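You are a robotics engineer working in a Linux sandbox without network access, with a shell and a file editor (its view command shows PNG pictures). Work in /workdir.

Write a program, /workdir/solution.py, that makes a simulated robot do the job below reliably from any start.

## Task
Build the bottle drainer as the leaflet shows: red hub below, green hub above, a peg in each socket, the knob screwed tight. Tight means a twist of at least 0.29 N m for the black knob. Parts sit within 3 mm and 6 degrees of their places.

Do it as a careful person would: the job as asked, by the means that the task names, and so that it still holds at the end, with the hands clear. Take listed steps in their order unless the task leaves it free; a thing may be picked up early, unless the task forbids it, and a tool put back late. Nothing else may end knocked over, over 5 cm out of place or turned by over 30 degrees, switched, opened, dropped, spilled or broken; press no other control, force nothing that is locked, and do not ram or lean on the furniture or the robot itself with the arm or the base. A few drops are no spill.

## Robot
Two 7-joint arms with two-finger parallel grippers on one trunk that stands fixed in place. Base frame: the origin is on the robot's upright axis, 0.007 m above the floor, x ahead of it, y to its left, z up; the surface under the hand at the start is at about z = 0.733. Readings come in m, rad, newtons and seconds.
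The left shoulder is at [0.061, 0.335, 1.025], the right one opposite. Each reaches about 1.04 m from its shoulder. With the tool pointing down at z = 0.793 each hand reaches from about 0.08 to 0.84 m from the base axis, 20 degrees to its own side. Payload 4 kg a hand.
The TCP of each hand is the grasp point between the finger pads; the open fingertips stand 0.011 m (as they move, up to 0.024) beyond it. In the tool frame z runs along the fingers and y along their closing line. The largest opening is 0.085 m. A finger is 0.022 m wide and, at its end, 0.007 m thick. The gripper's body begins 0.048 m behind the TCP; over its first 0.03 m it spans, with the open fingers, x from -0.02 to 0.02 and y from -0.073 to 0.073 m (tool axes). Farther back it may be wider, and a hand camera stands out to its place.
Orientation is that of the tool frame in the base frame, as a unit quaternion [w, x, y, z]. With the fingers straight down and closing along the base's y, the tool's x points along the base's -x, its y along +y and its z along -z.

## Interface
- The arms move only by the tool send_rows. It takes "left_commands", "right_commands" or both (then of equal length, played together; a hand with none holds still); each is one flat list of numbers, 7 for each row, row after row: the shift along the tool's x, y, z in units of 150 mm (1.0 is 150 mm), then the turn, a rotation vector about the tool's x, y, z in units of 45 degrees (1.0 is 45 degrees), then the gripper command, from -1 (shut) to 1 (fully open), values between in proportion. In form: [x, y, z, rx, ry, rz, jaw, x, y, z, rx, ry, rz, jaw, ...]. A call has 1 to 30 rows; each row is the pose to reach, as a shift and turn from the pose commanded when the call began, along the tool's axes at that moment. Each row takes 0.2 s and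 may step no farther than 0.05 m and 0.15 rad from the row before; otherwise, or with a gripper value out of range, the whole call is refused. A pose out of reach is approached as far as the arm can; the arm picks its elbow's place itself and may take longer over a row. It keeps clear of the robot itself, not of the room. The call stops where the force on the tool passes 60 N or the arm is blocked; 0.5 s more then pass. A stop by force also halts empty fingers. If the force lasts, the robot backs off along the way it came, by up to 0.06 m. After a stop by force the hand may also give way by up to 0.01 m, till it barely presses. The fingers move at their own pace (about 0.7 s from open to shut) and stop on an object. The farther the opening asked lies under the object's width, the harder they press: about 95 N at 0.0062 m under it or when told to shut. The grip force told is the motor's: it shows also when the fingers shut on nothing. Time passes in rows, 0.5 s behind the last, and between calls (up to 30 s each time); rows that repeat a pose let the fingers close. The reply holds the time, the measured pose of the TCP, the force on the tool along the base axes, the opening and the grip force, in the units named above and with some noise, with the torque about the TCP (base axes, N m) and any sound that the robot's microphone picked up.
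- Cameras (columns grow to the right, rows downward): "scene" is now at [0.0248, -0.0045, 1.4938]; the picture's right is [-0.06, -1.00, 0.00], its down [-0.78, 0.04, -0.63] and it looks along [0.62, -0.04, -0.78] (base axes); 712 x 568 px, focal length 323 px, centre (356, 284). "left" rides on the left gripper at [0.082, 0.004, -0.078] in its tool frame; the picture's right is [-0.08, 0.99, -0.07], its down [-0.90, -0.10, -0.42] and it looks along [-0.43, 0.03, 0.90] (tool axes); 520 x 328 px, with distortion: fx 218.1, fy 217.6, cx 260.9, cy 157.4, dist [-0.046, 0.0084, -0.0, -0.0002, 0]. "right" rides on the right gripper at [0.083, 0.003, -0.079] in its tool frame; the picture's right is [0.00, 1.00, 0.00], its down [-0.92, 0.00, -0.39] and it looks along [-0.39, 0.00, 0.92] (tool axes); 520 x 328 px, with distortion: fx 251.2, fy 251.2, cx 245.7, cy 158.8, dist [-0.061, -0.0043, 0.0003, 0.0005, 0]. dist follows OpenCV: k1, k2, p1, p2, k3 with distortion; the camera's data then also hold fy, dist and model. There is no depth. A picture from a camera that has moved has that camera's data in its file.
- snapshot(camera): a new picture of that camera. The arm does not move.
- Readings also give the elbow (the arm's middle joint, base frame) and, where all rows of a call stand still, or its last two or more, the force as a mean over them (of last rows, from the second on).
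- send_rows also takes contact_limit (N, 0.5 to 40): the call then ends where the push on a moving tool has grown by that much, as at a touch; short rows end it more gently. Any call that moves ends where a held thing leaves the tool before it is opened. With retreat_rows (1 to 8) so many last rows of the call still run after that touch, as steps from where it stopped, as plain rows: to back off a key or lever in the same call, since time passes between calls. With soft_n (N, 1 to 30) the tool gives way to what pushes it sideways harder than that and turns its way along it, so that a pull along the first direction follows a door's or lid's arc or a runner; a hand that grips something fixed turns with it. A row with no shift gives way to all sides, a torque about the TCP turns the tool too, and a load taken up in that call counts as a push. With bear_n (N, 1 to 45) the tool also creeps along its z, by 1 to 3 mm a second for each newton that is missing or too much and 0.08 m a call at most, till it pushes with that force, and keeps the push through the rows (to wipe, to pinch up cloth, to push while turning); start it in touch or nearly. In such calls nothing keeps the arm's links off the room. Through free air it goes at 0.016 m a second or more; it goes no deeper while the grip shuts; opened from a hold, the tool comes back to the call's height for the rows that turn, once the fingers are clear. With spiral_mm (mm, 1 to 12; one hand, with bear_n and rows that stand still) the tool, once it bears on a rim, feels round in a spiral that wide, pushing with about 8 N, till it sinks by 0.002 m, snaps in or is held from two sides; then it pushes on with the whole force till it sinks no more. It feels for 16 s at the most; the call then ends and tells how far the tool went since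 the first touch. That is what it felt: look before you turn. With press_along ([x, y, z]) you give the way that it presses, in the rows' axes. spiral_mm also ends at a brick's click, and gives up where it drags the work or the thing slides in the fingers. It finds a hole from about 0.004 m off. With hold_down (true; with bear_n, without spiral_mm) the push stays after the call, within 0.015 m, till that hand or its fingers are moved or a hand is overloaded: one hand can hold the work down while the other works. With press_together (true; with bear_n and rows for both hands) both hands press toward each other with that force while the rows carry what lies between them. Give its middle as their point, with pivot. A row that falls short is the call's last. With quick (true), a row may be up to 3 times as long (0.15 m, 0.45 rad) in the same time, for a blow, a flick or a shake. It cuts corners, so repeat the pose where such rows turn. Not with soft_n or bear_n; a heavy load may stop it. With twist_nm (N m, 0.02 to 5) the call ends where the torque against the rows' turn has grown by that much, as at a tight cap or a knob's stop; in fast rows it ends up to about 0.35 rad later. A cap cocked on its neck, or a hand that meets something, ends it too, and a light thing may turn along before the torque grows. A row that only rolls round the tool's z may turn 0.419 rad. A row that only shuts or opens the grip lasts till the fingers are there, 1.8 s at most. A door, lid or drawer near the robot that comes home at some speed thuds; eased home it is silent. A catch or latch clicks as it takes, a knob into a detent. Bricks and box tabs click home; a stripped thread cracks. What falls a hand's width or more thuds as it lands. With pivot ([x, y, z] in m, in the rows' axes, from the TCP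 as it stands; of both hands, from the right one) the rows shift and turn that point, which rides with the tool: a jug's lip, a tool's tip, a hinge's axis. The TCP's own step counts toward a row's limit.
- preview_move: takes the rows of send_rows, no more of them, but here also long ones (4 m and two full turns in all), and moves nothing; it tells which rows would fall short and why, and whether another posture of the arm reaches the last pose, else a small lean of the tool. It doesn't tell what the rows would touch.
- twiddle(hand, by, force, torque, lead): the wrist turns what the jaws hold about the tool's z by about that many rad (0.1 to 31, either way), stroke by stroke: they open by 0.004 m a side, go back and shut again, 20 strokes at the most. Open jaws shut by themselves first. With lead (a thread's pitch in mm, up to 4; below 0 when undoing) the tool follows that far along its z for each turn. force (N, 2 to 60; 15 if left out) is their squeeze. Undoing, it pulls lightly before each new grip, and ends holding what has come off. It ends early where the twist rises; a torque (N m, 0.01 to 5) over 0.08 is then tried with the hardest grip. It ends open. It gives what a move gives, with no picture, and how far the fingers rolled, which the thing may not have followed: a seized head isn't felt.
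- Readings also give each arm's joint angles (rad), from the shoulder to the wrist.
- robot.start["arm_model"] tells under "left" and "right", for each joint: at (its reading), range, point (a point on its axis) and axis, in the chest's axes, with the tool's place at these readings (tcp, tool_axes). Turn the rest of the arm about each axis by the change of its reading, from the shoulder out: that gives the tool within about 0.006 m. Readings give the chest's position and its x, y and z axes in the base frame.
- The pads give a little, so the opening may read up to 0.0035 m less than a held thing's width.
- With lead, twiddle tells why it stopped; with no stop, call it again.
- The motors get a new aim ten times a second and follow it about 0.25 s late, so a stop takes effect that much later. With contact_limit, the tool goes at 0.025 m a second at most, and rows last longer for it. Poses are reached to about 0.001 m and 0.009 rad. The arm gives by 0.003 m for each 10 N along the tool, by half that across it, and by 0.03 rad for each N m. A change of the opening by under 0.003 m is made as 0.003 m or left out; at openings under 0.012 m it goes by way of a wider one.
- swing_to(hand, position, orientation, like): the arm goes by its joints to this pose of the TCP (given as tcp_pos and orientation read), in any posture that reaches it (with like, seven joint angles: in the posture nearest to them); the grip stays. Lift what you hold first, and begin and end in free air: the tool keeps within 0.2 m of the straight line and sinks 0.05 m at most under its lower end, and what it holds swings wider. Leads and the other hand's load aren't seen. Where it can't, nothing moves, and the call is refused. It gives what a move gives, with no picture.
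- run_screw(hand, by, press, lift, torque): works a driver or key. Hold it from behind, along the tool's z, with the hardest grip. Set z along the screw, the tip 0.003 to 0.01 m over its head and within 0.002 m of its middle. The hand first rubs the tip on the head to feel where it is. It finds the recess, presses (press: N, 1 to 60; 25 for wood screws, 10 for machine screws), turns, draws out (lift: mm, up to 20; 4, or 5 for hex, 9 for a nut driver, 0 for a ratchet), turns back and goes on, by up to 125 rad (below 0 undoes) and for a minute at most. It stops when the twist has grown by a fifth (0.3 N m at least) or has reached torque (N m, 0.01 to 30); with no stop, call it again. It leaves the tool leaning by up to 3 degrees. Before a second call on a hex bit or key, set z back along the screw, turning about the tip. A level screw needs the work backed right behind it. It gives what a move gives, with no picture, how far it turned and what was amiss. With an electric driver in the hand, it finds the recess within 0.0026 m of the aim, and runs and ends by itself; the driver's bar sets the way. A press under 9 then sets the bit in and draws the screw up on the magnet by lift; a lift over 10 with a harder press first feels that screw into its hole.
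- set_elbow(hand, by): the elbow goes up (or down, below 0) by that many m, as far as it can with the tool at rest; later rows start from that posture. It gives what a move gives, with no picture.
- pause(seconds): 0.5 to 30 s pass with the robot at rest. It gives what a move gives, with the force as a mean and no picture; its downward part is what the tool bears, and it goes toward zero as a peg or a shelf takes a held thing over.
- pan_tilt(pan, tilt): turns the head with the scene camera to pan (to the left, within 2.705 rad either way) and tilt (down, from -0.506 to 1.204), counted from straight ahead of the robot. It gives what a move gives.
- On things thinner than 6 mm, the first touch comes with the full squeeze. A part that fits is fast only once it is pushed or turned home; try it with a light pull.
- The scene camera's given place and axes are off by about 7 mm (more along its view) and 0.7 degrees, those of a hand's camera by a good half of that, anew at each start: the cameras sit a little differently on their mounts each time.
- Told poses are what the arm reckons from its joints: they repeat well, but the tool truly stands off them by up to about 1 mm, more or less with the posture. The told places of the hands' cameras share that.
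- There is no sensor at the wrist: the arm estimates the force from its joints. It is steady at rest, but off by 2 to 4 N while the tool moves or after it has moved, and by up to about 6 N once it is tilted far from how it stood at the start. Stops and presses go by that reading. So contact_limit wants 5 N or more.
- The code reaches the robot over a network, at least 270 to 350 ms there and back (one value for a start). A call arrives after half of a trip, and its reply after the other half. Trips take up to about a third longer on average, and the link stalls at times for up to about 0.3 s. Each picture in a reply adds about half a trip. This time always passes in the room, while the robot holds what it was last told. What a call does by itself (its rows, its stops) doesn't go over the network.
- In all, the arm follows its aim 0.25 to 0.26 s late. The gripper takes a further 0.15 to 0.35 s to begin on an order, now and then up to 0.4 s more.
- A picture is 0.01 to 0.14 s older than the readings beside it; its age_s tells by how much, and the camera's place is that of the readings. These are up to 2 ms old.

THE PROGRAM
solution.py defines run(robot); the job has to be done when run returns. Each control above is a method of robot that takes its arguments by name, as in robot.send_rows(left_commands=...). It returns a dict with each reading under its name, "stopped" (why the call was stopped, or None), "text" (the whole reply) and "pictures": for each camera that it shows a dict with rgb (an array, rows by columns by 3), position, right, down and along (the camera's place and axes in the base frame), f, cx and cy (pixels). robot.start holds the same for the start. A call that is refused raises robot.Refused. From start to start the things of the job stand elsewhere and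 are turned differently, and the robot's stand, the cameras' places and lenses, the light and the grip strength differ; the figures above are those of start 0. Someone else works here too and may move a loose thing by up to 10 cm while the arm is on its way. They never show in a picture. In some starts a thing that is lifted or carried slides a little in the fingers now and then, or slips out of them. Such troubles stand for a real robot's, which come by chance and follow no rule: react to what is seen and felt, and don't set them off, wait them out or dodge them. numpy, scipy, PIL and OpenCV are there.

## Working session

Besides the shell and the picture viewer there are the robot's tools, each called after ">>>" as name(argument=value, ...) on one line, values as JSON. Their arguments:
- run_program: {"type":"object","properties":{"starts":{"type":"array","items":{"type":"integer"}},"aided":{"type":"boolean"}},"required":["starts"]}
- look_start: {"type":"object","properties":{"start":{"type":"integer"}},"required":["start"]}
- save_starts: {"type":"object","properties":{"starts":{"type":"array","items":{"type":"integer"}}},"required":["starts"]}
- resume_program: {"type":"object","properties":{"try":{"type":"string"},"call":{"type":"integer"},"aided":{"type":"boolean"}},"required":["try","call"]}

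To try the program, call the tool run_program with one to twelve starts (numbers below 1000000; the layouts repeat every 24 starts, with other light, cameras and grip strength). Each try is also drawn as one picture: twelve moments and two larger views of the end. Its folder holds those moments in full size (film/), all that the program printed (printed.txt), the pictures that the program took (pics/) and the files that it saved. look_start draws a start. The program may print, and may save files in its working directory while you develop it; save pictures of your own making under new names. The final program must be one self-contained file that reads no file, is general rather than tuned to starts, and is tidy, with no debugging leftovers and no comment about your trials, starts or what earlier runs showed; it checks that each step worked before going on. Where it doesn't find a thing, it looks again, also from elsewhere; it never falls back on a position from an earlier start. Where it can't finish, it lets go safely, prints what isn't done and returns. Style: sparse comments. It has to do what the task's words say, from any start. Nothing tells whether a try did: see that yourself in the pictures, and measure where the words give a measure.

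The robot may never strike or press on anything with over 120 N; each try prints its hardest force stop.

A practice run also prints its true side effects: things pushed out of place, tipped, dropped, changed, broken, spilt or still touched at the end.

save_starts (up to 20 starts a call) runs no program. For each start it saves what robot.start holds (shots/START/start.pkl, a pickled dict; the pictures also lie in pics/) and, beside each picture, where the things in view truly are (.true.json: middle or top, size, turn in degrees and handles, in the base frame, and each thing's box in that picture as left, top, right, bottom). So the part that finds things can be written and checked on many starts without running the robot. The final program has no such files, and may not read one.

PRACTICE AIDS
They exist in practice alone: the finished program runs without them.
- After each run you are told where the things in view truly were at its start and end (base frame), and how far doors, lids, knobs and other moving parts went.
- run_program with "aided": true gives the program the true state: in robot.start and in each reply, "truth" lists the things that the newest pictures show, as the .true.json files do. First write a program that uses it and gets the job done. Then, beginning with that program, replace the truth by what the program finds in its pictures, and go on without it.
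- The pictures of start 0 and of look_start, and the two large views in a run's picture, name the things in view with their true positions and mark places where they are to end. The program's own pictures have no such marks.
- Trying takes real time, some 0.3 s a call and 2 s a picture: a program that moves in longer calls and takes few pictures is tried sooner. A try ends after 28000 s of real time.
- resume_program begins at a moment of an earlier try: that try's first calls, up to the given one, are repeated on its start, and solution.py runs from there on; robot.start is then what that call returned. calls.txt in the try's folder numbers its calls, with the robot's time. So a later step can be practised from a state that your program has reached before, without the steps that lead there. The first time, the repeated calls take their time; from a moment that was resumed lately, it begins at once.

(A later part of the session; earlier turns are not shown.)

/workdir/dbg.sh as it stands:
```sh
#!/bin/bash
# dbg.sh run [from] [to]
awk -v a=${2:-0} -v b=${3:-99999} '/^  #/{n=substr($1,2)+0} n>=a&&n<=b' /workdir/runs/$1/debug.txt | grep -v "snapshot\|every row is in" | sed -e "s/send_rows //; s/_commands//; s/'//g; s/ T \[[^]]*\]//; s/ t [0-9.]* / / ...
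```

```bash
cd /workdir; grep -v "^  #" runs/012_start17/debug.txt | grep "ADJUST\|INSERTED" | sed 's/  */ /g' | cut -c1-130 | head -20;  ./dbg.sh 012_start17 | grep -B13 "ADJUST ag 0.25" | cut -c1-170
```

```text
INSERTED red hub h -0.3
ADJUST ag 0.82 vis 0.91 d [-0.1 -0.1 0.5] r [-0. -0. -0.4] | red hub err [-0.8 1.1 -0.5] tilt 0.0/0 dyaw 0.1
ADJUST ag 0.76 vis 0.12 d [-0. -0. -0.] r [ 0. -0. -0.] | red hub err [ 0.1 0.4 -0.6] tilt 0.0/0 dyaw -0.3
INSERTED peg h 0.2
ADJUST ag 0.84 vis 0.75 d [ 0.2 -0.1 0.3] r [-0. -0. 0.] | peg err [0.7 0.6 0.6] tilt 42.4/42
ADJUST ag 0.82 vis 0.38 d [-0. 0.1 -0. ] r [-0. 0. 0.6] | red hub err [ 0.1 0.5 -0.6] tilt 0.0/0 dyaw 0.3
INSERTED peg h -2.4
ADJUST ag 0.69 vis 0.77 d [0.2 0.1 0.2] r [-0.6 0.2 0.4] | peg err [ 2.4 -1. 0.2] tilt 42.9/43
ADJUST ag 0.78 vis 0.75 d [-0.1 0. -0.1] r [ 0. -0. 0.4] | red hub err [-0.4 0.4 -0.4] tilt 0.0/0 dyaw -0.0
INSERTED peg h -1.5
ADJUST ag 0.62 vis 0.77 d [ 0. -0. 0.1] r [-0.1 -0. -0.1] | peg err [-0.5 -0.2 0.5] tilt 42.6/43
ADJUST ag 0.80 vis 0.69 d [ 0.1 -0. 0.1] r [-0. 0. 0.1] | red hub err [-0.4 -0. 0.4] tilt 0.0/0 dyaw 0.0
INSERTED peg h -1.5
ADJUST ag 0.84 vis 0.77 d [-0.2 0.4 -0.5] r [-0.1 -0.9 -0.8] | peg err [-0.3 0.6 0.9] tilt 42.4/43
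ADJUST ag 0.79 vis 0.72 d [-0. 0.1 -0.2] r [-0. 0. 0.] | red hub err [ 0.2 1.8 -0.2] tilt 0.0/0 dyaw 0.2
INSERTED peg h -0.9
ADJUST ag 0.67 vis 0.75 d [0.1 0.1 0.2] r [ 0.2 0.3 -0.2] | peg err [0.1 1.5 1. ] tilt 42.3/43
ADJUST ag 0.75 vis 0.84 d [-0. -0.3 -0. ] r [ 0. 0. -0.6] | red hub err [ 0.5 0.6 -0.7] tilt 0.0/0 dyaw -0.5
INSERTED peg h -1.9
ADJUST ag 0.25 vis 0.77 d [-0. 0. 0.] r [ 0. -0. 0.] | peg err [-1.5 3.5 0.2] tilt 42.5/43
  #163 {left: 1} p [0.5872,0.3454,0.8472] F [2.0,1.4,0.8] w 0.0113 95.7 q [-0.3,0.9,-0.4,1.3,0.3,1.2,-0.6] 
  #164 {left: 5} p [0.5873,0.3451,0.8984] F [1.1,1.7,-1.3] w 0.0113 95.9 q [-0.3,0.8,-0.5,1.2,0.3,1.3,-0.6] 
HOLD phi 10 ag 0.62 vis 0.65 d [ 0.4 -0.3  0.3] r [ 0.1 -0.  -0. ] | peg err [-0.4  0.8 -1.3] tilt 0.1/0
  #167 {left: 12} p [0.5162,0.0433,0.8987] F [0.8,1.5,0.0] w 0.0113 95.2 q [0.7,0.8,-0.4,1.5,0.9,1.2,-1.2] 
HOLD phi 9 ag 0.67 vis 0.67 d [-0.8 -0.1  0.3] r [ 0.1 -0.4 -0. ] | peg err [ 0.5  1.7 -1.1] tilt 39.8/40
TRACK base True ag 0.77 vis 0.80 d [ 0.5 -0.8 -0.2] r [-0.  -0.   0.1] | red hub err [ 0.5  0.8 -0.6] tilt 0.0/0 dyaw 0.1
ADJUST ag 0.75 vis 0.84 d [-0.  -0.3 -0. ] r [ 0.   0.  -0.6] | red hub err [ 0.5  0.6 -0.7] tilt 0.0/0 dyaw -0.5
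  #169 {left: 2} p [0.5248,0.0475,0.8881] F [0.0,1.0,0.0] w 0.0113 95.8 q [0.6,0.8,-0.4,1.5,0.9,1.2,-1.2] 
  #170 {left: 1} p [0.5261,0.0495,0.8859] F [0.2,0.6,-0.3] w 0.0113 95.7 q [0.6,0.8,-0.4,1.5,0.9,1.2,-1.2] 
  #171 {left: 4,contact_limit: 8} p [0.5447,0.0594,0.8609] F [-4.0,-0.4,4.2] w 0.0113 95.7 q [0.6,0.8,-0.4,1.5,1.0,1.1,-1.3] 
INSERTED peg h -1.9
  #172 {left: 1} p [0.5448,0.0594,0.861] F [0.8,1.4,0.6] w 0.0304 0.1 q [0.6,0.8,-0.4,1.5,1.0,1.1,-1.2] 
  #173 {left: 5} p [0.519,0.0355,0.9128] F [0.9,1.6,-1.4] w 0.0304 0.2 q [0.7,0.7,-0.4,1.5,0.9,1.3,-1.2] 
ADJUST ag 0.25 vis 0.77 d [-0.  0.  0.] r [ 0. -0.  0.] | peg err [-1.5  3.5  0.2] tilt 42.5/43
```

View /workdir/view/a.png

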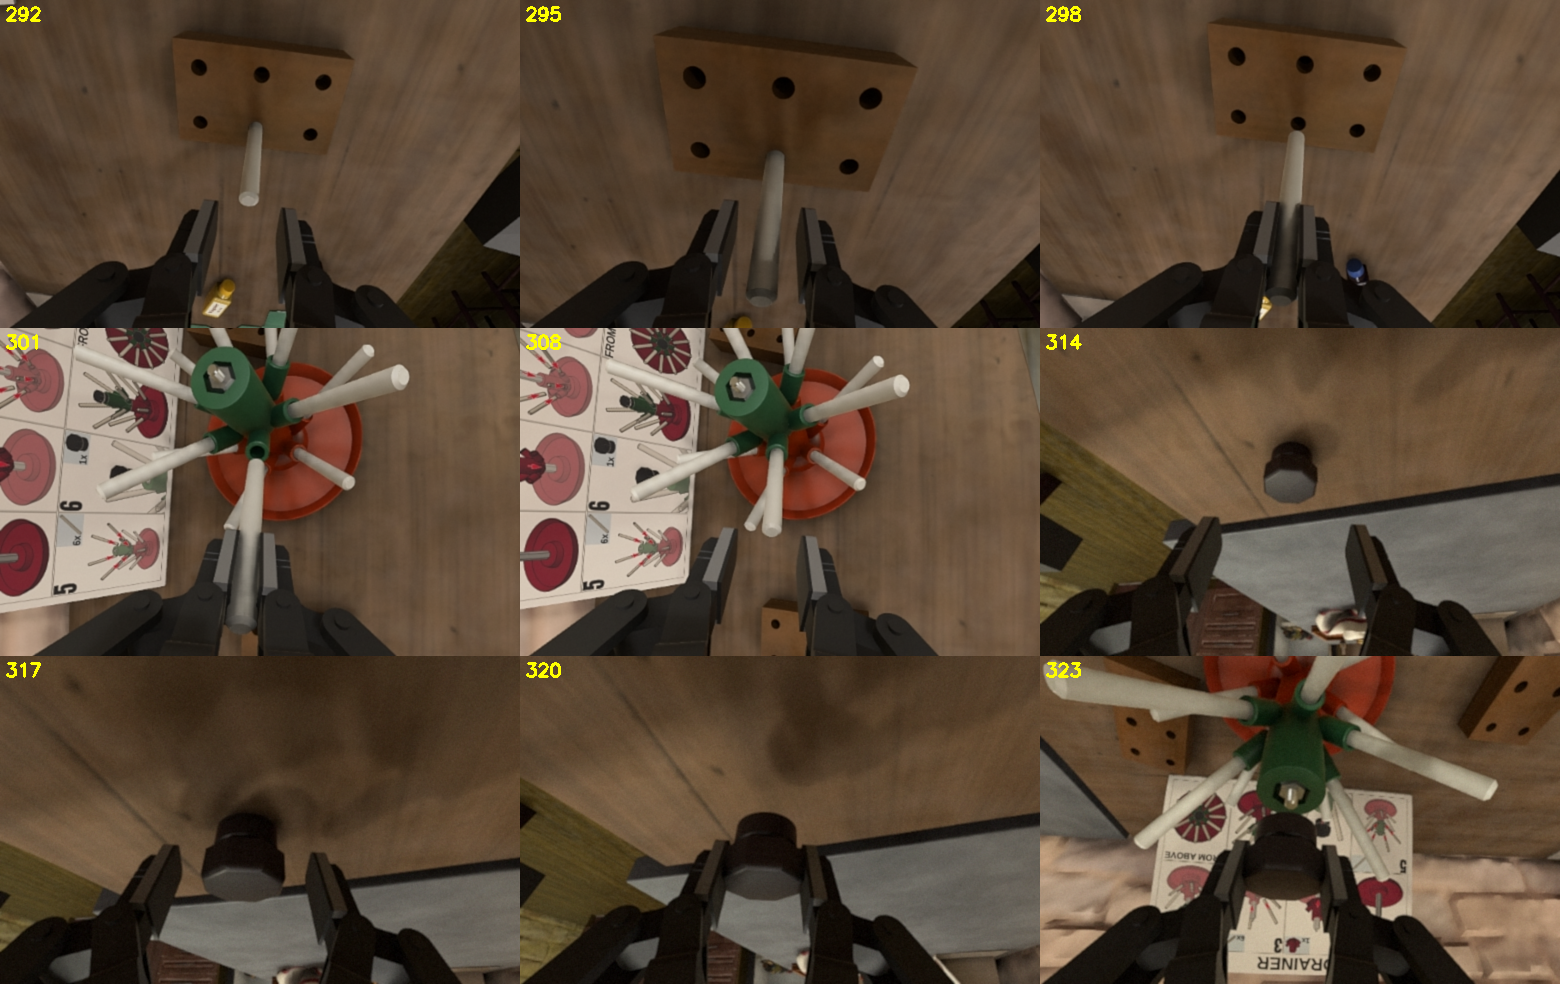

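```bash
cd /workdir && ls && wc -l src/*.py dev/*.py && cat build.sh && cat src/10_geometry.py src/20_parts.py
```

```text
build.sh
dbg.sh
dev
explore0.pkl
mk.py
pics
runs
shots
solution.py
src
start0
view
   148 src/10_geometry.py
   192 src/20_parts.py
   250 src/30_vision.py
   163 src/40_search.py
   262 src/50_planning.py
   116 src/60_arms.py
   377 src/70_job.py
    68 dev/debug.py
     8 dev/ed.py
    34 dev/exp_lib.py
     9 dev/g1.py
    42 dev/g2.py
    87 dev/geo.py
    14 dev/k1.py
    39 dev/p1.py
  1508 dev/sol.py
    15 dev/t1.py
     9 dev/t10.py
     4 dev/t2.py
    28 dev/t3.py
    13 dev/t4.py
     8 dev/t5.py
    18 dev/t6.py
     9 dev/t7.py
     5 dev/t8.py
    15 dev/t9.py
    38 dev/util.py
     7 dev/v1.py
  3486 total
#!/bin/bash
cd /workdir
cat src/*.py > dev/sol.py
if [ "$1" = dbg ]; then cat dev/sol.py dev/debug.py > solution.py; elif [ "$1" = final ]; then cp dev/sol.py solution.py; fi
"""Builds the bottle drainer: red hub, six pegs, green hub, six pegs, knob."""
from functools import cached_property
from itertools import product

import cv2
import numpy as np
from scipy.spatial.transform import Rotation

HANDS = ("left", "right")
X, Y, UP = np.eye(3)
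DOWN = np.diag([-1.0, 1.0, -1.0])
rad = np.radians
norm = np.linalg.norm


# ---------------------------------------------------------------- geometry

def unit(v):
    v = np.asarray(v, float)
    return v / np.maximum(norm(v, axis=-1, keepdims=True), 1e-12)


def rot(vector):
    return Rotation.from_rotvec(vector).as_matrix()


def rotvec(matrix):
    return Rotation.from_matrix(matrix).as_rotvec()


def about(axis, angle):
    return rot(np.multiply.outer(angle, axis))


def heading(angle):
    return np.stack([np.cos(angle), np.sin(angle), np.zeros_like(angle)], -1)


def wrap(angle, period=2 * np.pi):
    return (angle + period / 2) % period - period / 2


def angle_between(a, b):
    return np.arccos(np.clip(np.sum(a * b, -1), -1, 1))


def turn_onto(a, b):
    """Rotation vector of the shortest turn from direction a to direction b."""
    return unit(np.cross(a, b)) * angle_between(a, b)[..., None]


def slab(origin, direction, half):
    direction = np.where(np.abs(direction) < 1e-12, 1e-12, direction)
    a, b = (-half - origin) / direction, (half - origin) / direction
    return np.minimum(a, b), np.maximum(a, b)


class Cylinder:
    def __init__(self, a, b, radius):
        self.a, self.b, self.radius = np.asarray(a, float), np.asarray(b, float), radius
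        self.centre = (self.a + self.b) / 2
        self.half = norm(self.b - self.a) / 2
        self.axis = (self.b - self.centre) / self.half
        self.bound = np.hypot(self.half, radius)

    def placed(self, p, R, scale=1.0):
        return Cylinder(p + R @ self.a * scale, p + R @ self.b * scale, self.radius * scale)

    def distance(self, points):
        d = points - self.centre
        along = d @ self.axis
        radial = np.sqrt(np.maximum(np.einsum("...i,...i", d, d) - along ** 2, 0)) - self.radius
        axial = np.abs(along) - self.half
        return np.where((radial > 0) & (axial > 0), np.sqrt(radial ** 2 + axial ** 2), np.maximum(radial, axial))

    def hides(self, points, eye, skin):
        o, d = points - self.centre, eye - points
        oz, dz = o @ self.axis, d @ self.axis
        a = np.einsum("ij,ij->i", d, d) - dz ** 2 + 1e-12
        b = np.einsum("ij,ij->i", o, d) - oz * dz
        disc = b * b - a * (np.einsum("ij,ij->i", o, o) - oz ** 2 - (self.radius - skin) ** 2)
        root = np.sqrt(np.maximum(disc, 0))
        enter, leave = slab(oz, dz, self.half - skin)
        enter, leave = np.maximum(enter, (-b - root) / a), np.minimum(leave, (-b + root) / a)
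        return np.minimum(leave, 1) > np.maximum(enter, 0)

    def outline(self, eye, count):
        """Points and tangents of the two silhouette lines."""
        d = eye - self.centre
        d = d - self.axis * (d @ self.axis)
        c = min(self.radius / max(norm(d), 1e-9), 1.0)
        d = unit(d) * self.radius
        side = np.cross(self.axis, d) * np.sqrt(1 - c * c)
        points, tangents = line(self.a + c * d, self.b + c * d, count)
        return np.vstack([points + side, points - side]), np.vstack([tangents, tangents])


class Box:
    def __init__(self, centre, half, R=np.eye(3)):
        self.centre, self.half, self.R = np.asarray(centre, float), np.asarray(half, float), R
        self.bound = norm(half)

    def placed(self, p, R, scale=1.0):
        return Box(p + R @ self.centre * scale, self.half * scale, R @ self.R)

    def distance(self, points):
        d = np.abs((points - self.centre) @ self.R) - self.half
        outside = np.maximum(d, 0)
        deepest = np.maximum(np.maximum(d[..., 0], d[..., 1]), d[..., 2])
        return np.sqrt(np.einsum("...i,...i", outside, outside)) + np.minimum(deepest, 0)

    def hides(self, points, eye, skin):
        enter, leave = slab((points - self.centre) @ self.R, (eye - points) @ self.R, self.half - skin)
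        return np.minimum(leave.min(1), 1) > np.maximum(enter.max(1), 0)


def hidden(points, eye, solids, skin=0.0004):
    mask = np.zeros(len(points), bool)
    if len(points) == 0:
        return mask
    middle = points.mean(0)
    spread = norm(points - middle, axis=1).max()
    sight = eye - middle
    for solid in solids:
        offset = solid.centre - middle
        if norm(offset - sight * min(max(offset @ sight / (sight @ sight), 0), 1)) < spread + solid.bound:
            mask |= solid.hides(points, eye, skin)
    return mask


def line(a, b, count):
    steps = np.arange(1, count + 1) / (count + 1)
    return a + np.outer(steps, b - a), np.tile(unit(b - a), (count, 1))


def circle(centre, radius, count, axis=UP):
    spokes = heading(np.arange(count) * 2 * np.pi / count) @ rot(turn_onto(UP, axis)).T
    return centre + radius * spokes, np.cross(axis, spokes)


def loop(corners, count):
    return [line(a, b, count) for a, b in zip(corners, np.roll(corners, -1, 0))]


def polygon(height, radius, sides, phase=0.0):
    return height * UP + radius * heading(phase + np.arange(sides) * 2 * np.pi / sides)


# ---------------------------------------------------------------- the parts, at nominal size

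PEG_LENGTH, PEG_RADIUS = 0.125, 0.006
HUB_HEIGHT, HUB_RADIUS = 0.085, 0.0225
SOCKET_RING, SOCKET_HEIGHT, SOCKET_LEAN, SOCKET_DEPTH = 0.0458, 0.038, rad(40), 0.0277
TRAY_RADIUS, TRAY_RIM, TRAY_FLOOR, BOSS_TOP = 0.108, 0.025, 0.0105, 0.030
POST_TOP, STUD_TOP = 0.200, 0.211
KNOB_HEIGHT, KNOB_RADIUS, KNOB_ENTRY, THREAD_PITCH = 0.034, 0.021, 0.0033, 0.00125
BLOCK_HALF, BLOCK_FLOOR = np.array([0.070, 0.044, 0.019]), 0.008
BLOCK_HOLES = np.array([[x, y, BLOCK_FLOOR] for x in (-0.05, 0, 0.05) for y in (-0.024, 0.024)])
PAD_HALF = np.array([0.0106, 0.0035, 0.01845])


class Shape:
    """Sharp edges, round limbs (cylinder, samples) and solids of a part; origin at its foot."""

    def __init__(self, edges, limbs, solids, height, period, bulk=None):
        self.points = np.vstack([e[0] for e in edges])
        self.tangents = np.vstack([e[1] for e in edges])
        self.limbs, self.solids, self.bulk = limbs, solids, bulk or solids
        self.height, self.period = height, period


def socket(index):
    """Mouth and frame (z outward) of a hub's socket."""
    turn = about(UP, index * np.pi / 3)
    return turn @ [SOCKET_RING, 0, SOCKET_HEIGHT], turn @ about(Y, SOCKET_LEAN)


def hub_shape(bore_phase):
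    body = Cylinder(0 * UP, HUB_HEIGHT * UP, HUB_RADIUS)
    edges = [circle(body.b, HUB_RADIUS, 36), circle(body.a, HUB_RADIUS, 12)]
    edges += loop(polygon(HUB_HEIGHT, 0.0132, 6, bore_phase), 4)
    limbs = [(body, 10)]
    for mouth, frame in map(socket, range(6)):
        axis = frame[:, 2]
        edges += [circle(mouth, 0.010, 12, axis), circle(mouth, 0.0064, 10, axis)]
        limbs.append((Cylinder(mouth - 0.034 * axis, mouth, 0.010), 5))
    return Shape(edges, limbs, [limb for limb, _ in limbs], HUB_HEIGHT, np.pi / 3)


def base_shape():
    foot, shoulder = polygon(BOSS_TOP, 0.0127, 6), polygon(0.195, 0.0127, 6)
    stud = Cylinder(POST_TOP * UP, STUD_TOP * UP, 0.004)
    edges = [circle(TRAY_RIM * UP, TRAY_RADIUS, 72), circle(TRAY_FLOOR * UP, 0.0958, 30),
             circle(0.027 * UP, 0.036, 20), circle(stud.b, stud.radius, 6)]
    edges += loop(shoulder, 5) + loop(polygon(POST_TOP, 0.0088, 6), 2)
    edges += [line(a, b, 10) for a, b in zip(foot, shoulder)]
    post = [Box(0.0975 * UP, [0.00635, 0.011, 0.0975], about(UP, k * np.pi / 3)) for k in range(3)]
    solids = post + [Cylinder(0 * UP, 0.027 * UP, 0.036), Cylinder(0.1 * UP, POST_TOP * UP, 0.0078), stud]
    rim = polygon(TRAY_RIM - 0.008, TRAY_RADIUS - 0.003, 12)
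    bulk = [Cylinder(0 * UP, TRAY_FLOOR * UP, TRAY_RADIUS), Cylinder(0 * UP, BOSS_TOP * UP, 0.036),
            Cylinder(0 * UP, POST_TOP * UP, 0.0125), stud]
    bulk += [Cylinder(a, b, 0.008) for a, b in zip(rim, np.roll(rim, 1, 0))]
    return Shape(edges, [(stud, 2)], solids, STUD_TOP, np.pi / 3, bulk)


def peg_shape():
    rod = Cylinder(0 * UP, PEG_LENGTH * UP, PEG_RADIUS)
    ends = [circle(z * UP, PEG_RADIUS - 0.0003, 10) for z in (0.0003, PEG_LENGTH - 0.0003)]
    return Shape(ends, [(rod, 16)], [rod], PEG_LENGTH, None)


def knob_shape():
    top, under = polygon(KNOB_HEIGHT - 0.0003, KNOB_RADIUS - 0.0003, 8), polygon(0.017, KNOB_RADIUS - 0.0003, 8)
    edges = loop(top, 5) + loop(under, 2) + [circle(0 * UP, 0.0168, 24)]
    edges += [line(a, b, 2) for a, b in zip(under, top)]
    head = Cylinder(0.017 * UP, KNOB_HEIGHT * UP, 0.0194)
    solids = [head, Cylinder(0 * UP, 0.004 * UP, 0.0168), Cylinder(0 * UP, 0.02 * UP, 0.013)]
    return Shape(edges, [], solids, KNOB_HEIGHT, np.pi / 4, [Cylinder(0 * UP, head.b, 0.02)])


def block_shape():
    top = np.array([[1, 1, 2], [1, -1, 2], [-1, -1, 2], [-1, 1, 2]]) * BLOCK_HALF
    return Shape(loop(top, 8), [], [Box(BLOCK_HALF * UP, BLOCK_HALF)], 2 * BLOCK_HALF[2], np.pi)


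def fingertip(width):
    """How far the fingertips stand beyond the TCP at this opening."""
    return np.sqrt(0.05715 ** 2 - (width / 2 - 0.005) ** 2) - 0.0323


def finger_shape(width):
    tip, edges, solids = fingertip(width), [], []
    for side in (-1, 1):
        pad = Box([0, side * (width / 2 + PAD_HALF[1]), tip - PAD_HALF[2]], PAD_HALF)
        for a, b, count in (((0.7, -1, 1), (-0.7, -1, 1), 10), ((1, -0.47, 0.8), (1, -0.47, -1), 12),
                            ((1, 1, 0.8), (1, 1, -1), 12), ((-1, -1, 0.8), (-1, -1, -1), 12),
                            ((1, -0.47, -1), (1, 1, -1), 5)):
            edges.append(line(*(pad.centre + PAD_HALF * [1, side, 1] * np.array([a, b])), count))
        solids += [pad,
                   Box([0, side * (width / 2 + 0.012), tip - 0.03], [0.008, 0.005, 0.022]),
                   Box([0, side * (width / 2 + 0.018), tip - 0.072], [0.014, 0.016, 0.034]),
                   Box([0, side * (width / 2 + 0.026), tip - 0.08], [0.02, 0.026, 0.032])]
    return Shape(edges, [], solids, 0.0, None)


def leaflet_shape():
    """An A3 board that leans back along its x, before the wall."""
    lean = about(Y, rad(30))
    corners = np.array([[0, 0.21, 0], [0, -0.21, 0], [0, -0.21, 0.297], [0, 0.21, 0.297]]) @ lean.T
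    board = Box(lean @ [0.01, 0, 0.1485], [0.01, 0.21, 0.1485], lean)
    prop, wall = Box([0.11, 0, 0.05], [0.05, 0.21, 0.05]), Box([0.33, 0, 0.5], [0.1, 0.6, 0.5])
    return Shape(loop(corners, 30), [], [board], 0.257, 2 * np.pi,
                 [Box(board.centre, board.half + 0.004, lean), prop, wall])


BASE, PEG, KNOB, BLOCK, LEAFLET = base_shape(), peg_shape(), knob_shape(), block_shape(), leaflet_shape()
RED_BORE, GREEN_BORE = np.pi / 6, 0.0
RED_HUB, GREEN_HUB = hub_shape(RED_BORE), hub_shape(GREEN_BORE)


class Thing:
    """A shape at a pose; seat is the place on another thing where it sits, if any."""

    def __init__(self, name, shape, p, R, scale):
        self.name, self.shape, self.p, self.R, self.scale = name, shape, np.array(p, float), R, scale
        self.seat = None

    def at(self, p, R=None):
        return Thing(self.name, self.shape, p, self.R if R is None else R, self.scale)

    def placed(self, p, R):
        return self.at(p + R @ self.p, R @ self.R)

    def seen_from(self, p, R):
        return self.at((self.p - p) @ R, R.T @ self.R)

    def take_pose(self, other):
        self.p, self.R = other.p, other.R

    def point(self, local):
        return self.p + np.asarray(local) @ self.R.T * self.scale

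    def nudge(self, shift, turn, pivot):
        R = rot(turn)
        self.p, self.R = pivot + shift + R @ (self.p - pivot), R @ self.R

    @property
    def root(self):
        return self if self.seat is None else self.seat.host.root

    @property
    def axis(self):
        return self.R[:, 2]

    @property
    def middle(self):
        return self.point(UP * self.shape.height / 2)

    @property
    def solids(self):
        return [s.placed(self.p, self.R, self.scale) for s in self.shape.solids]

    @property
    def bulk(self):
        return [s.placed(self.p, self.R, self.scale) for s in self.shape.bulk]

    def contour(self, eye):
        """Edge points and tangents that the thing itself doesn't hide from the eye."""
        local_eye = (eye - self.p) @ self.R / self.scale
        limbs = [limb.outline(local_eye, count) for limb, count in self.shape.limbs]
        points = np.vstack([self.shape.points] + [limb[0] for limb in limbs])
        tangents = np.vstack([self.shape.tangents] + [limb[1] for limb in limbs])
        keep = ~hidden(points, local_eye, self.shape.solids)
        return self.point(points[keep]), tangents[keep] @ self.R.T


class Seat:
    """A place on a host; a part goes in along its z by depth, in any turn that is a multiple of period."""

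    def __init__(self, host, p, R, depth, period=None):
        self.host, self.p, self.R, self.depth, self.period = host, p, R, depth * host.scale, period

    def holding(self, thing):
        return thing.at(self.host.point(self.p), self.host.R @ self.R)


def group(parts):
    """The parts as one rigid thing, in the frame of the first."""
    first, edges, limbs, solids = parts[0], [], [], []
    if len(parts) == 1:
        return first
    for part in parts:
        p, R = (part.p - first.p) @ first.R / first.scale, first.R.T @ part.R
        edges.append((p + part.shape.points @ R.T, part.shape.tangents @ R.T))
        limbs += [(limb.placed(p, R), count) for limb, count in part.shape.limbs]
        solids += [solid.placed(p, R) for solid in part.shape.solids]
    return Thing(first.name, Shape(edges, limbs, solids, first.shape.height, first.shape.period),
                 first.p, first.R, first.scale)
```

```bash
cd /workdir && cat src/30_vision.py src/40_search.py
```

```text
# ---------------------------------------------------------------- pictures and edge fitting

EDGE_BINS = 12


def tool_pose(reply, hand):
    w, x, y, z = reply[hand + "_orientation"]
    return np.array(reply[hand + "_tcp_pos"], float), Rotation.from_quat([x, y, z, w]).as_matrix()


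def shoulder_of(reply, hand):
    local = np.array([0.06, 0.33 if hand == "left" else -0.33, 0.0])
    return np.array(reply["chest position"]) + local


def arm_solids(reply, hand):
    p, R = tool_pose(reply, hand)
    shoulder, elbow, wrist = shoulder_of(reply, hand), np.array(reply[hand + "_elbow"]), p - 0.31 * R[:, 2]
    fore = 0.055 * unit(wrist - elbow)
    return [Cylinder(shoulder - 0.3 * UP, shoulder + 0.06 * UP, 0.075), Cylinder(shoulder, elbow, 0.07),
            Cylinder(elbow - fore, wrist + fore, 0.07), Cylinder(wrist, p - 0.07 * R[:, 2], 0.06),
            Box([0, 0, -0.03], [0.022, 0.075, 0.056]).placed(p, R),
            Box([0.05, 0, -0.125], [0.052, 0.05, 0.067]).placed(p, R)]


def sample(image, uv, mode=cv2.INTER_LINEAR):
    flat = uv.reshape(-1, 2).astype(np.float32)
    padded = np.vstack([flat, np.zeros((-len(flat) % 512, 2), np.float32)]).reshape(-1, 512, 2)
    values = cv2.remap(image, padded, None, mode, borderMode=cv2.BORDER_REPLICATE)
    return values.reshape(-1, *image.shape[2:])[:len(flat)].reshape(uv.shape[:-1] + image.shape[2:])


def told_pose(picture):
    u, _, vt = np.linalg.svd(np.column_stack([picture["right"], picture["down"], picture["along"]]))
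    return np.array(picture["position"], float), u @ vt


class Camera:
    """fix corrects the told pose (shift, then turn); tool is the TCP in the told camera frame."""

    def __init__(self, start, name):
        self.name, self.fix = name, np.zeros(6)
        if name in HANDS:
            (eye, axes), (p, R) = told_pose(start["pictures"][name]), tool_pose(start, name)
            self.tool = (p - eye) @ axes, axes.T @ R
            self.eye, self.axes = (eye - p) @ R, R.T @ axes


class View:
    def __init__(self, camera, picture, readings):
        self.camera, self.told, self.rgb = camera, told_pose(picture), np.asarray(picture["rgb"], np.uint8)
        self.focal = np.array([picture["f"], picture.get("fy", picture["f"])])
        self.centre = np.array([picture["cx"], picture["cy"]])
        self.dist = np.array(picture.get("dist", np.zeros(5)), float)
        self.size = np.array(self.rgb.shape[1::-1])
        self.wobble = np.zeros(6)
        self.robot = [s for hand in HANDS if hand != camera.name for s in arm_solids(readings, hand)]
        self.fingers = None
        if camera.name in HANDS:
            eye, axes = self.told
            self.tool = eye + axes @ camera.tool[0], axes @ camera.tool[1]
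            self.fingers = Thing("fingers", finger_shape(readings[camera.name + "_width"]), *self.tool, 1.0)
            self.robot += [Box(s.centre, s.half + 0.0015, s.R) for s in self.fingers.solids]
        self.place()

    def place(self, wobble=True):
        fix = self.camera.fix + self.wobble * wobble
        self.eye, self.R = self.told[0] + self.told[1] @ fix[:3], self.told[1] @ rot(fix[3:])

    def project(self, points):
        q = (points - self.eye) @ self.R
        depth = np.maximum(q[..., 2], 1e-3)
        x, y = q[..., 0] / depth, q[..., 1] / depth
        k1, k2, p1, p2, k3 = self.dist
        r = np.minimum(x * x + y * y, 3.5)
        gain = 1 + r * (k1 + r * (k2 + r * k3))
        x, y = np.clip(x, -5, 5), np.clip(y, -5, 5)
        return np.stack([x * gain + 2 * p1 * x * y + p2 * (r + 2 * x * x),
                         y * gain + 2 * p2 * x * y + p1 * (r + 2 * y * y)], -1) * self.focal + self.centre

    def rays(self, uv):
        flat = ((np.asarray(uv, float) - self.centre) / self.focal).reshape(-1, 1, 2)
        xy = cv2.undistortPoints(flat, np.eye(3), self.dist).reshape(-1, 2)
        return unit(np.column_stack([xy, np.ones(len(xy))]) @ self.R.T)

    def on_plane(self, uv, z):
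        rays = self.rays(uv)
        return self.eye + rays * ((z - self.eye[2]) / np.minimum(rays[:, 2], -1e-3))[:, None]

    def inside(self, uv, margin=3):
        return np.all((uv >= margin) & (uv <= self.size - 1 - margin), -1)

    def sees(self, points, solids=()):
        return self.inside(self.project(points)) & ~hidden(points, self.eye, [*self.robot, *solids])

    def contour(self, thing, solids=(), masked=True):
        """Visible edge points of a thing with their pixels and normals in the picture."""
        points, tangents = thing.contour(self.eye)
        if masked:
            keep = self.sees(points, solids)
            points, tangents = points[keep], tangents[keep]
        uv = self.project(points)
        return points, uv, unit(self.project(points + 1e-4 * tangents) - uv)[:, ::-1] * [1, -1]

    @cached_property
    def smooth(self):
        return cv2.GaussianBlur(self.rgb.astype(np.float32), (0, 0), 0.7)

    @cached_property
    def gradient(self):
        gx, gy = (cv2.Scharr(self.smooth, cv2.CV_32F, i, 1 - i) / 32 for i in (1, 0))
        xx, yy, xy = (np.einsum("ijk,ijk->ij", a, b) for a, b in ((gx, gx), (gy, gy), (gx, gy)))
        return np.sqrt((xx + yy + np.hypot(xx - yy, 2 * xy)) / 2), np.arctan2(2 * xy, xx - yy) / 2

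    @cached_property
    def grain(self):
        return max(float(np.percentile(self.gradient[0][::3, ::3], 35)), 0.6)

    @cached_property
    def edge_distance(self):
        """For each edge direction, the distance in pixels to the nearest such edge."""
        strength, direction = self.gradient
        dx, dy = ((50 * strength * f(direction)).astype(np.int16) for f in (np.cos, np.sin))
        edges = cv2.Canny(dx, dy, 50 * 1.9 * self.grain, 50 * 3.2 * self.grain, L2gradient=True) > 0
        layers = []
        for k in range(EDGE_BINS):
            blank = np.ones(edges.shape, np.uint8)
            blank[edges] = np.abs(wrap(direction[edges] - k * np.pi / EDGE_BINS, np.pi)) > rad(20)
            layers.append(cv2.distanceTransform(blank, cv2.DIST_L2, 3))
        return np.minimum(layers, 20).astype(np.float16)

    def support(self, uv, normals, tolerance):
        bins = np.round(np.arctan2(normals[:, 1], normals[:, 0]) / np.pi * EDGE_BINS).astype(int) % EDGE_BINS
        pixel = np.clip(np.round(uv).astype(int), 0, self.size - 1)
        gap = self.edge_distance[bins, pixel[..., 1], pixel[..., 0]].astype(np.float32)
        return np.exp(-(np.maximum(gap - 0.5, 0) / tolerance) ** 2) * self.inside(uv, 0)

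    def matches(self, thing, reach, solids=(), masked=True):
        """Edge points, their pixel offsets to the picture's edges, weights and d(offset)/d(point)."""
        points, uv, normals = self.contour(thing, solids, masked)
        if len(points) == 0:
            return points, np.zeros(0), np.zeros(0), points
        steps = np.arange(-reach - 1, reach + 1.01, 0.25)
        across = np.array([-1, 0, 1])[:, None, None, None] * (normals[:, ::-1] * [1, -1])[:, None]
        profile = sample(self.smooth, uv[:, None] + steps[:, None] * normals[:, None] + across, cv2.INTER_CUBIC)
        slope = norm((profile[:, :, 4:] - profile[:, :, :-4]).mean(0), axis=2)
        before, here, after, steps = slope[:, :-2], slope[:, 1:-1], slope[:, 2:], steps[3:-3]
        merit = ((here > before) & (here >= after)) * np.sqrt(here) * np.exp(-(steps / reach) ** 2)
        best = np.arange(len(uv)), merit.argmax(1)
        a, b, c = before[best], here[best], after[best]
        offsets = steps[best[1]] + np.clip(0.125 * (a - c) / np.minimum(a - 2 * b + c, -1e-6), -0.25, 0.25)
        weights = np.clip((b / self.grain - 1.5) / 3, 0, 1) * (merit[best] > 0)
        moved = self.project(points[:, None] + 1e-5 * np.eye(3)) - uv[:, None]
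        return points, offsets, weights, np.einsum("ijk,ik->ij", moved, normals) / 1e-5


def robust_step(J, offsets, weights, reach, sigma, state):
    """One reweighted least-squares step; sigma is the prior on the summed steps in state."""
    J, step = J * sigma, np.zeros(len(sigma))
    for width in (1.0, 0.7, 0.5, 0.35, 0.35):
        w = weights / (1 + ((offsets - J @ step) / (width * reach)) ** 2) ** 2
        step = np.linalg.solve(J.T @ (J * w[:, None]) + np.eye(len(sigma)), J.T @ (w * offsets) - state / sigma)
    return step * sigma


def refine(thing, views, solids, sigma, axes=np.eye(3), pivot=None, reaches=(3, 2, 1.5, 1.5)):
    """Fits the pose to the edges. sigma: allowed shifts along and turns about the given axes."""
    thing, sigma, state = thing.at(thing.p), np.maximum(sigma, 1e-7), np.zeros(6)
    pivot = thing.p if pivot is None else pivot
    for reach in reaches:
        points, offsets, weights, pull = map(np.concatenate, zip(*(v.matches(thing, reach, solids) for v in views)))
        J = np.hstack([pull @ axes, np.cross(points - pivot, pull) @ axes])
        step = robust_step(J, offsets, weights, reach, sigma, state)
        state += step
        thing.nudge(axes @ step[:3], axes @ step[3:], pivot)
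    return thing


def agreement(thing, views, solids):
    """Share of the visible outline that the pictures confirm, and the share that is visible."""
    confirmed = visible = total = 0
    for view in views:
        _, uv, normals = view.contour(thing, solids)
        confirmed += view.support(uv, normals, 1.0).sum()
        visible += len(uv)
        total = max(total, len(thing.contour(view.eye)[0]))
    return confirmed / max(visible, 10), visible / total


def best_shift(guesses, views, solids, shifts, tolerance):
    """The best of all guesses, each tried at all the shifts, with its score."""
    best = -1.0, None
    for guess in guesses:
        score, count = np.zeros(len(shifts)), 0
        for view in views:
            points, _, normals = view.contour(guess, solids)
            thin = slice(None, None, 1 + len(points) * len(shifts) // 150000)
            score += view.support(view.project(points[thin] + shifts[:, None]), normals[thin], tolerance).sum(1)
            count += len(points[thin])
        score /= max(count, 10)
        if score.max() > best[0]:
            best = score.max(), guess.at(guess.p + shifts[score.argmax()])
    return best


def disc(radius, step, u=X, v=Y):
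    """Grid points within a disc, the nearest first."""
    n = int(radius / step + 0.5)
    grid = np.array(sorted(product(range(-n, n + 1), repeat=2), key=lambda g: g[0] ** 2 + g[1] ** 2))
    return grid[norm(grid, axis=1) <= n + 0.5] * step @ np.array([u, v])


def calibrate(views, things, reaches):
    """Adjusts the camera mounts, the table height, the parts' size and their places together."""
    cameras = list(dict.fromkeys(v.camera for v in views))
    first_mount = 2 + 3 * len(things)
    first_view = first_mount + 6 * len(cameras)
    sigma = np.array([0.02, 0.1] + [0.05, 0.05, 0.5] * len(things)
                     + ([0.008] * 3 + [0.015] * 3) * len(cameras) + ([0.0005] * 3 + [0.001] * 3) * len(views))
    state = np.zeros(len(sigma))
    for reach in reaches:
        state[first_mount:] = np.concatenate([c.fix for c in cameras] + [v.wobble for v in views])
        blocks = []
        for k, view in enumerate(views):
            mount = first_mount + 6 * cameras.index(view.camera)
            for i, thing in enumerate(things + [view.fingers] * (view.fingers is not None)):
                on_table = thing is not view.fingers
                view.place(wobble=on_table)
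                others = [s for other in things if other is not thing for s in other.solids]
                points, offsets, weights, pull = view.matches(thing, reach, others, masked=on_table)
                J = np.zeros((len(points), len(sigma)))
                J[:, mount:mount + 6] = -np.hstack([pull @ view.R, np.cross(points - view.eye, pull) @ view.R])
                if on_table:
                    lever = points - thing.p
                    J[:, 0], J[:, 1] = pull[:, 2], np.sum(pull * lever, 1) / thing.scale
                    J[:, 2 + 3 * i:5 + 3 * i] = np.column_stack([pull[:, :2], np.cross(lever, pull)[:, 2]])
                    J[:, first_view + 6 * k:first_view + 6 * k + 6] = J[:, mount:mount + 6]
                blocks.append((J, offsets, weights))
        step = robust_step(*map(np.concatenate, zip(*blocks)), reach, sigma, state)
        for i, thing in enumerate(things):
            dx, dy, turn = step[2 + 3 * i:5 + 3 * i]
            thing.nudge(np.array([dx, dy, step[0]]), turn * UP, thing.p)
            thing.scale += step[1]
        for camera, change in zip(cameras, step[first_mount:first_view].reshape(-1, 6)):
            camera.fix += change
        for view, change in zip(views, step[first_view:].reshape(-1, 6)):
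            view.wobble += change
            view.place()


# ---------------------------------------------------------------- finding things

CELL = 0.004
GRID = np.stack(np.meshgrid(np.arange(0.16, 1.12, CELL), np.arange(-0.8, 0.8, CELL), [0.0], indexing="ij"), -1)[:, :, 0]
SURE, LIKELY = 0.7, 0.55
STANDING = np.array([0.01, 0.01, 0.0007, 0, 0, 0.2])
# colour, height at which it shows, radius of the patch, radius of its surroundings
LOOKS = {"base": ("red", 0.02, 0.09, 0.135), "red hub": ("red", 0.04, 0.035, 0.075),
         "green hub": ("green", 0.04, 0.035, 0.075), "knob": ("black", 0.02, 0.02, 0.04)}


def tint(view, colour):
    """How red, green, white or black each pixel is."""
    r, g, b = np.moveaxis(np.log(view.smooth + 10), 2, 0)
    if colour == "red":
        return r - g
    if colour == "green":
        return g - r
    if colour == "white":
        return np.minimum(np.minimum(r, g), b)
    return 0.5 * b - 1.5 * np.maximum(r, g)


def peaks(score, radius, count):
    """Grid places and values of the highest local maxima."""
    size = 2 * int(radius / CELL) + 1
    cells = np.argwhere((score >= cv2.dilate(score, np.ones((size, size)))) & (score > 0))
    cells = sorted(map(tuple, cells), key=lambda cell: -score[cell])[:count]
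    return [(GRID[cell], float(score[cell])) for cell in cells]


def shifted(plan, offset):
    move = np.array([[1, 0, -offset[1] / CELL], [0, 1, -offset[0] / CELL]])
    return cv2.warpAffine(plan, move, plan.shape[1::-1], borderMode=cv2.BORDER_REPLICATE)


def in_sight(view, z, solids):
    coarse = GRID[::2, ::2] + z * UP
    mask = view.sees(coarse.reshape(-1, 3), solids).reshape(coarse.shape[:2]).astype(np.uint8)
    return cv2.resize(mask, GRID.shape[1::-1], interpolation=cv2.INTER_NEAREST) > 0


def spots(view, colour, z, inner, outer, solids, count):
    """Places at height z where a patch of that colour stands out from its surroundings."""
    plan = sample(tint(view, colour), view.project(GRID + z * UP))
    fine = cv2.GaussianBlur(plan, (0, 0), 1.2)
    around = np.sort([shifted(fine, offset) for offset in polygon(0, outer, 12)], 0)
    score = cv2.GaussianBlur(plan, (0, 0), inner / CELL / 2) - around[8]
    return [(p + z * UP, value) for p, value in peaks(score * in_sight(view, z, solids), outer / 2, count)]


def settle(guess, views, solids, radius, yaw_range=None, sigma=STANDING):
    """Searches round a guess, sliding it over the table and turning it, then fits it closely."""
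    pixel = min(norm(guess.middle - v.eye) / v.focal[0] for v in views)
    arm = max(norm((guess.point(guess.shape.points) - guess.middle)[:, :2], axis=1).max(), 0.01)
    step = max(2 * pixel, radius / 10)
    if yaw_range is None:
        yaw_range = (guess.shape.period or 0) / 2
    count = int(np.ceil(yaw_range * arm / (1.5 * step)))
    turns = [about(UP, a) for a in np.linspace(-yaw_range, yaw_range, 2 * count + 1)]
    guesses = [guess.at(guess.middle + R @ (guess.p - guess.middle), R @ guess.R) for R in turns]
    found = best_shift(guesses, views, solids, disc(radius, step), step / pixel)[1]
    if step > 3 * pixel:
        return settle(found, views, solids, 2 * step, min(yaw_range, 2 * step / arm), sigma)
    return refine(found, views, solids, sigma, pivot=found.middle)


def post_yaw(base, views, solids):
    """Turns the base to where its six-sided post fits best."""
    guesses = [base.at(base.p, about(UP, a)) for a in rad(np.arange(0, 60, 3))]
    return best_shift(guesses, views, solids, disc(0.001, 0.0005), 1.0)[1]


def block_guesses(view, z, solids, count):
    """Places and turns at which six thin white uprights stand in two rows."""
    width = 2 * int(2 * PEG_RADIUS * view.focal[0] / (view.eye[2] - z - PEG_LENGTH)) + 1
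    ridge = np.minimum(cv2.morphologyEx(tint(view, "white"), cv2.MORPH_TOPHAT, np.ones((width, width))), 0.7)
    layers = np.sort([sample(ridge, view.project(GRID + (z + h) * UP)) for h in np.linspace(0.045, 0.125, 8)], 0)
    below = sample(ridge, view.project(GRID + (z + 0.015) * UP))
    upright = cv2.GaussianBlur(layers[:6].mean(0) - 0.2 * below, (0, 0), 0.7) * in_sight(view, z + 0.08, solids)
    upright -= cv2.GaussianBlur(upright, (0, 0), 5)
    turns = about(UP, rad(np.arange(0, 180, 5)))
    scores = np.array([sum(shifted(upright, 0.97 * R @ hole) for hole in BLOCK_HOLES) for R in turns])
    found = []
    for p, _ in peaks(scores.max(0), 0.03, count):
        i, j = np.round((p - GRID[0, 0])[:2] / CELL).astype(int)
        found.append((p + z * UP, turns[scores[:, i, j].argmax()]))
    return found


def overlaps(thing, solids):
    centres = np.array([solid.centre for solid in thing.solids])
    return any(solid.distance(centres).min() < 0.002 for solid in solids)


def sightings(model, view, table, solids):
    """Where the model may stand on the table in one picture, with scores, the best first."""
    if model.name == "block":
        guesses = [(settle(model.at(p, R @ about(UP, turn)), [view], solids, 0.012, 0.1), 0.5)
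                   for p, R in block_guesses(view, table, solids, 8) for turn in (0, np.pi)]
    else:
        colour, height, inner, outer = LOOKS[model.name]
        guesses = [(settle(model.at(p - height * UP, np.eye(3)), [view], solids, 0.02), value)
                   for p, value in spots(view, colour, table + height, inner, outer, solids, 8)]
    scored = [(agreement(thing, [view], solids)[0] + min(value, 0.3) - 0.3, thing) for thing, value in guesses
              if not overlaps(thing, solids)]
    return sorted(scored, key=lambda pair: -pair[0])


def search(model, views, table, solids):
    """The sighting that all the pictures together confirm best, with its score."""
    best = 0.0, None
    for view in views:
        for first_score, thing in sightings(model, view, table, solids)[:4]:
            if first_score > 0.45:
                thing = settle(thing, views, solids, 0.008, 0.15)
                best = max(best, (agreement(thing, views, solids)[0], thing), key=lambda pair: pair[0])
        if best[0] > SURE:
            break
    return best


def clutter(view, table, solids):
    """Cylinders over small things on the table that are not parts of the job."""
    plan = cv2.GaussianBlur(np.log(sample(view.smooth, view.project(GRID + (table + 0.02) * UP)) + 10), (0, 0), 1.5)
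    unlike = np.sort([norm(plan - shifted(plan, offset), axis=2) for offset in polygon(0, 0.065, 12)], 0)[2]
    free = cv2.erode(in_sight(view, table + 0.02, solids).astype(np.uint8), np.ones((9, 9)))
    score = cv2.GaussianBlur(np.float32((unlike > 0.45) * free), (0, 0), 2.5) - 0.5
    return [Cylinder(p + table * UP, p + (table + 0.1) * UP, 0.045) for p, _ in peaks(score, 0.02, 20)]


def find_leaflet(base, views, solids):
    """The board behind the base: bright within its outline and darker outside it."""
    best = -1.0, None
    shifts = disc(0.27, 0.008) + [0.25, 0, 0]
    for yaw in rad(np.arange(-45, 46, 3)):
        guess = Thing("leaflet", LEAFLET, base.p, about(UP, yaw), 1.0)
        edge = guess.point(LEAFLET.points[::3])
        inward = 0.01 * np.cross(LEAFLET.tangents[::3], LEAFLET.solids[0].R[:, 0]) @ guess.R.T
        step = 0
        for view in views:
            white = tint(view, "white")
            inner, outer = (sample(white, view.project(edge + d + shifts[:, None])) for d in (inward, -inward))
            step = step + np.clip(inner - outer, -0.3, 0.6).mean(1) + 0.3 * inner.mean(1)
        if step.max() > best[0]:
            best = step.max(), guess.at(base.p + shifts[step.argmax()])
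    return refine(best[1], views, solids, STANDING, reaches=(5, 3, 2))


def seat_camera(view):
    """First correction of a hand camera's place, from where it sees its own open fingers."""
    layers = [disc(0.01, 0.0008, *view.R.T[:2]) + depth * view.R[:, 2] for depth in np.arange(-0.016, 0.017, 0.002)]
    covering, view.robot = view.robot, []
    fingers = best_shift([view.fingers], [view], [], np.vstack(layers), 2.0)[1]
    fingers = refine(fingers, [view], [], [0.01] * 3 + [0.01] * 3)
    found = agreement(fingers, [view], [])[0] > 0.55
    view.robot = covering
    if found:
        view.camera.fix[:3] += (view.fingers.p - fingers.p) @ view.R
        view.place()
    return found
```

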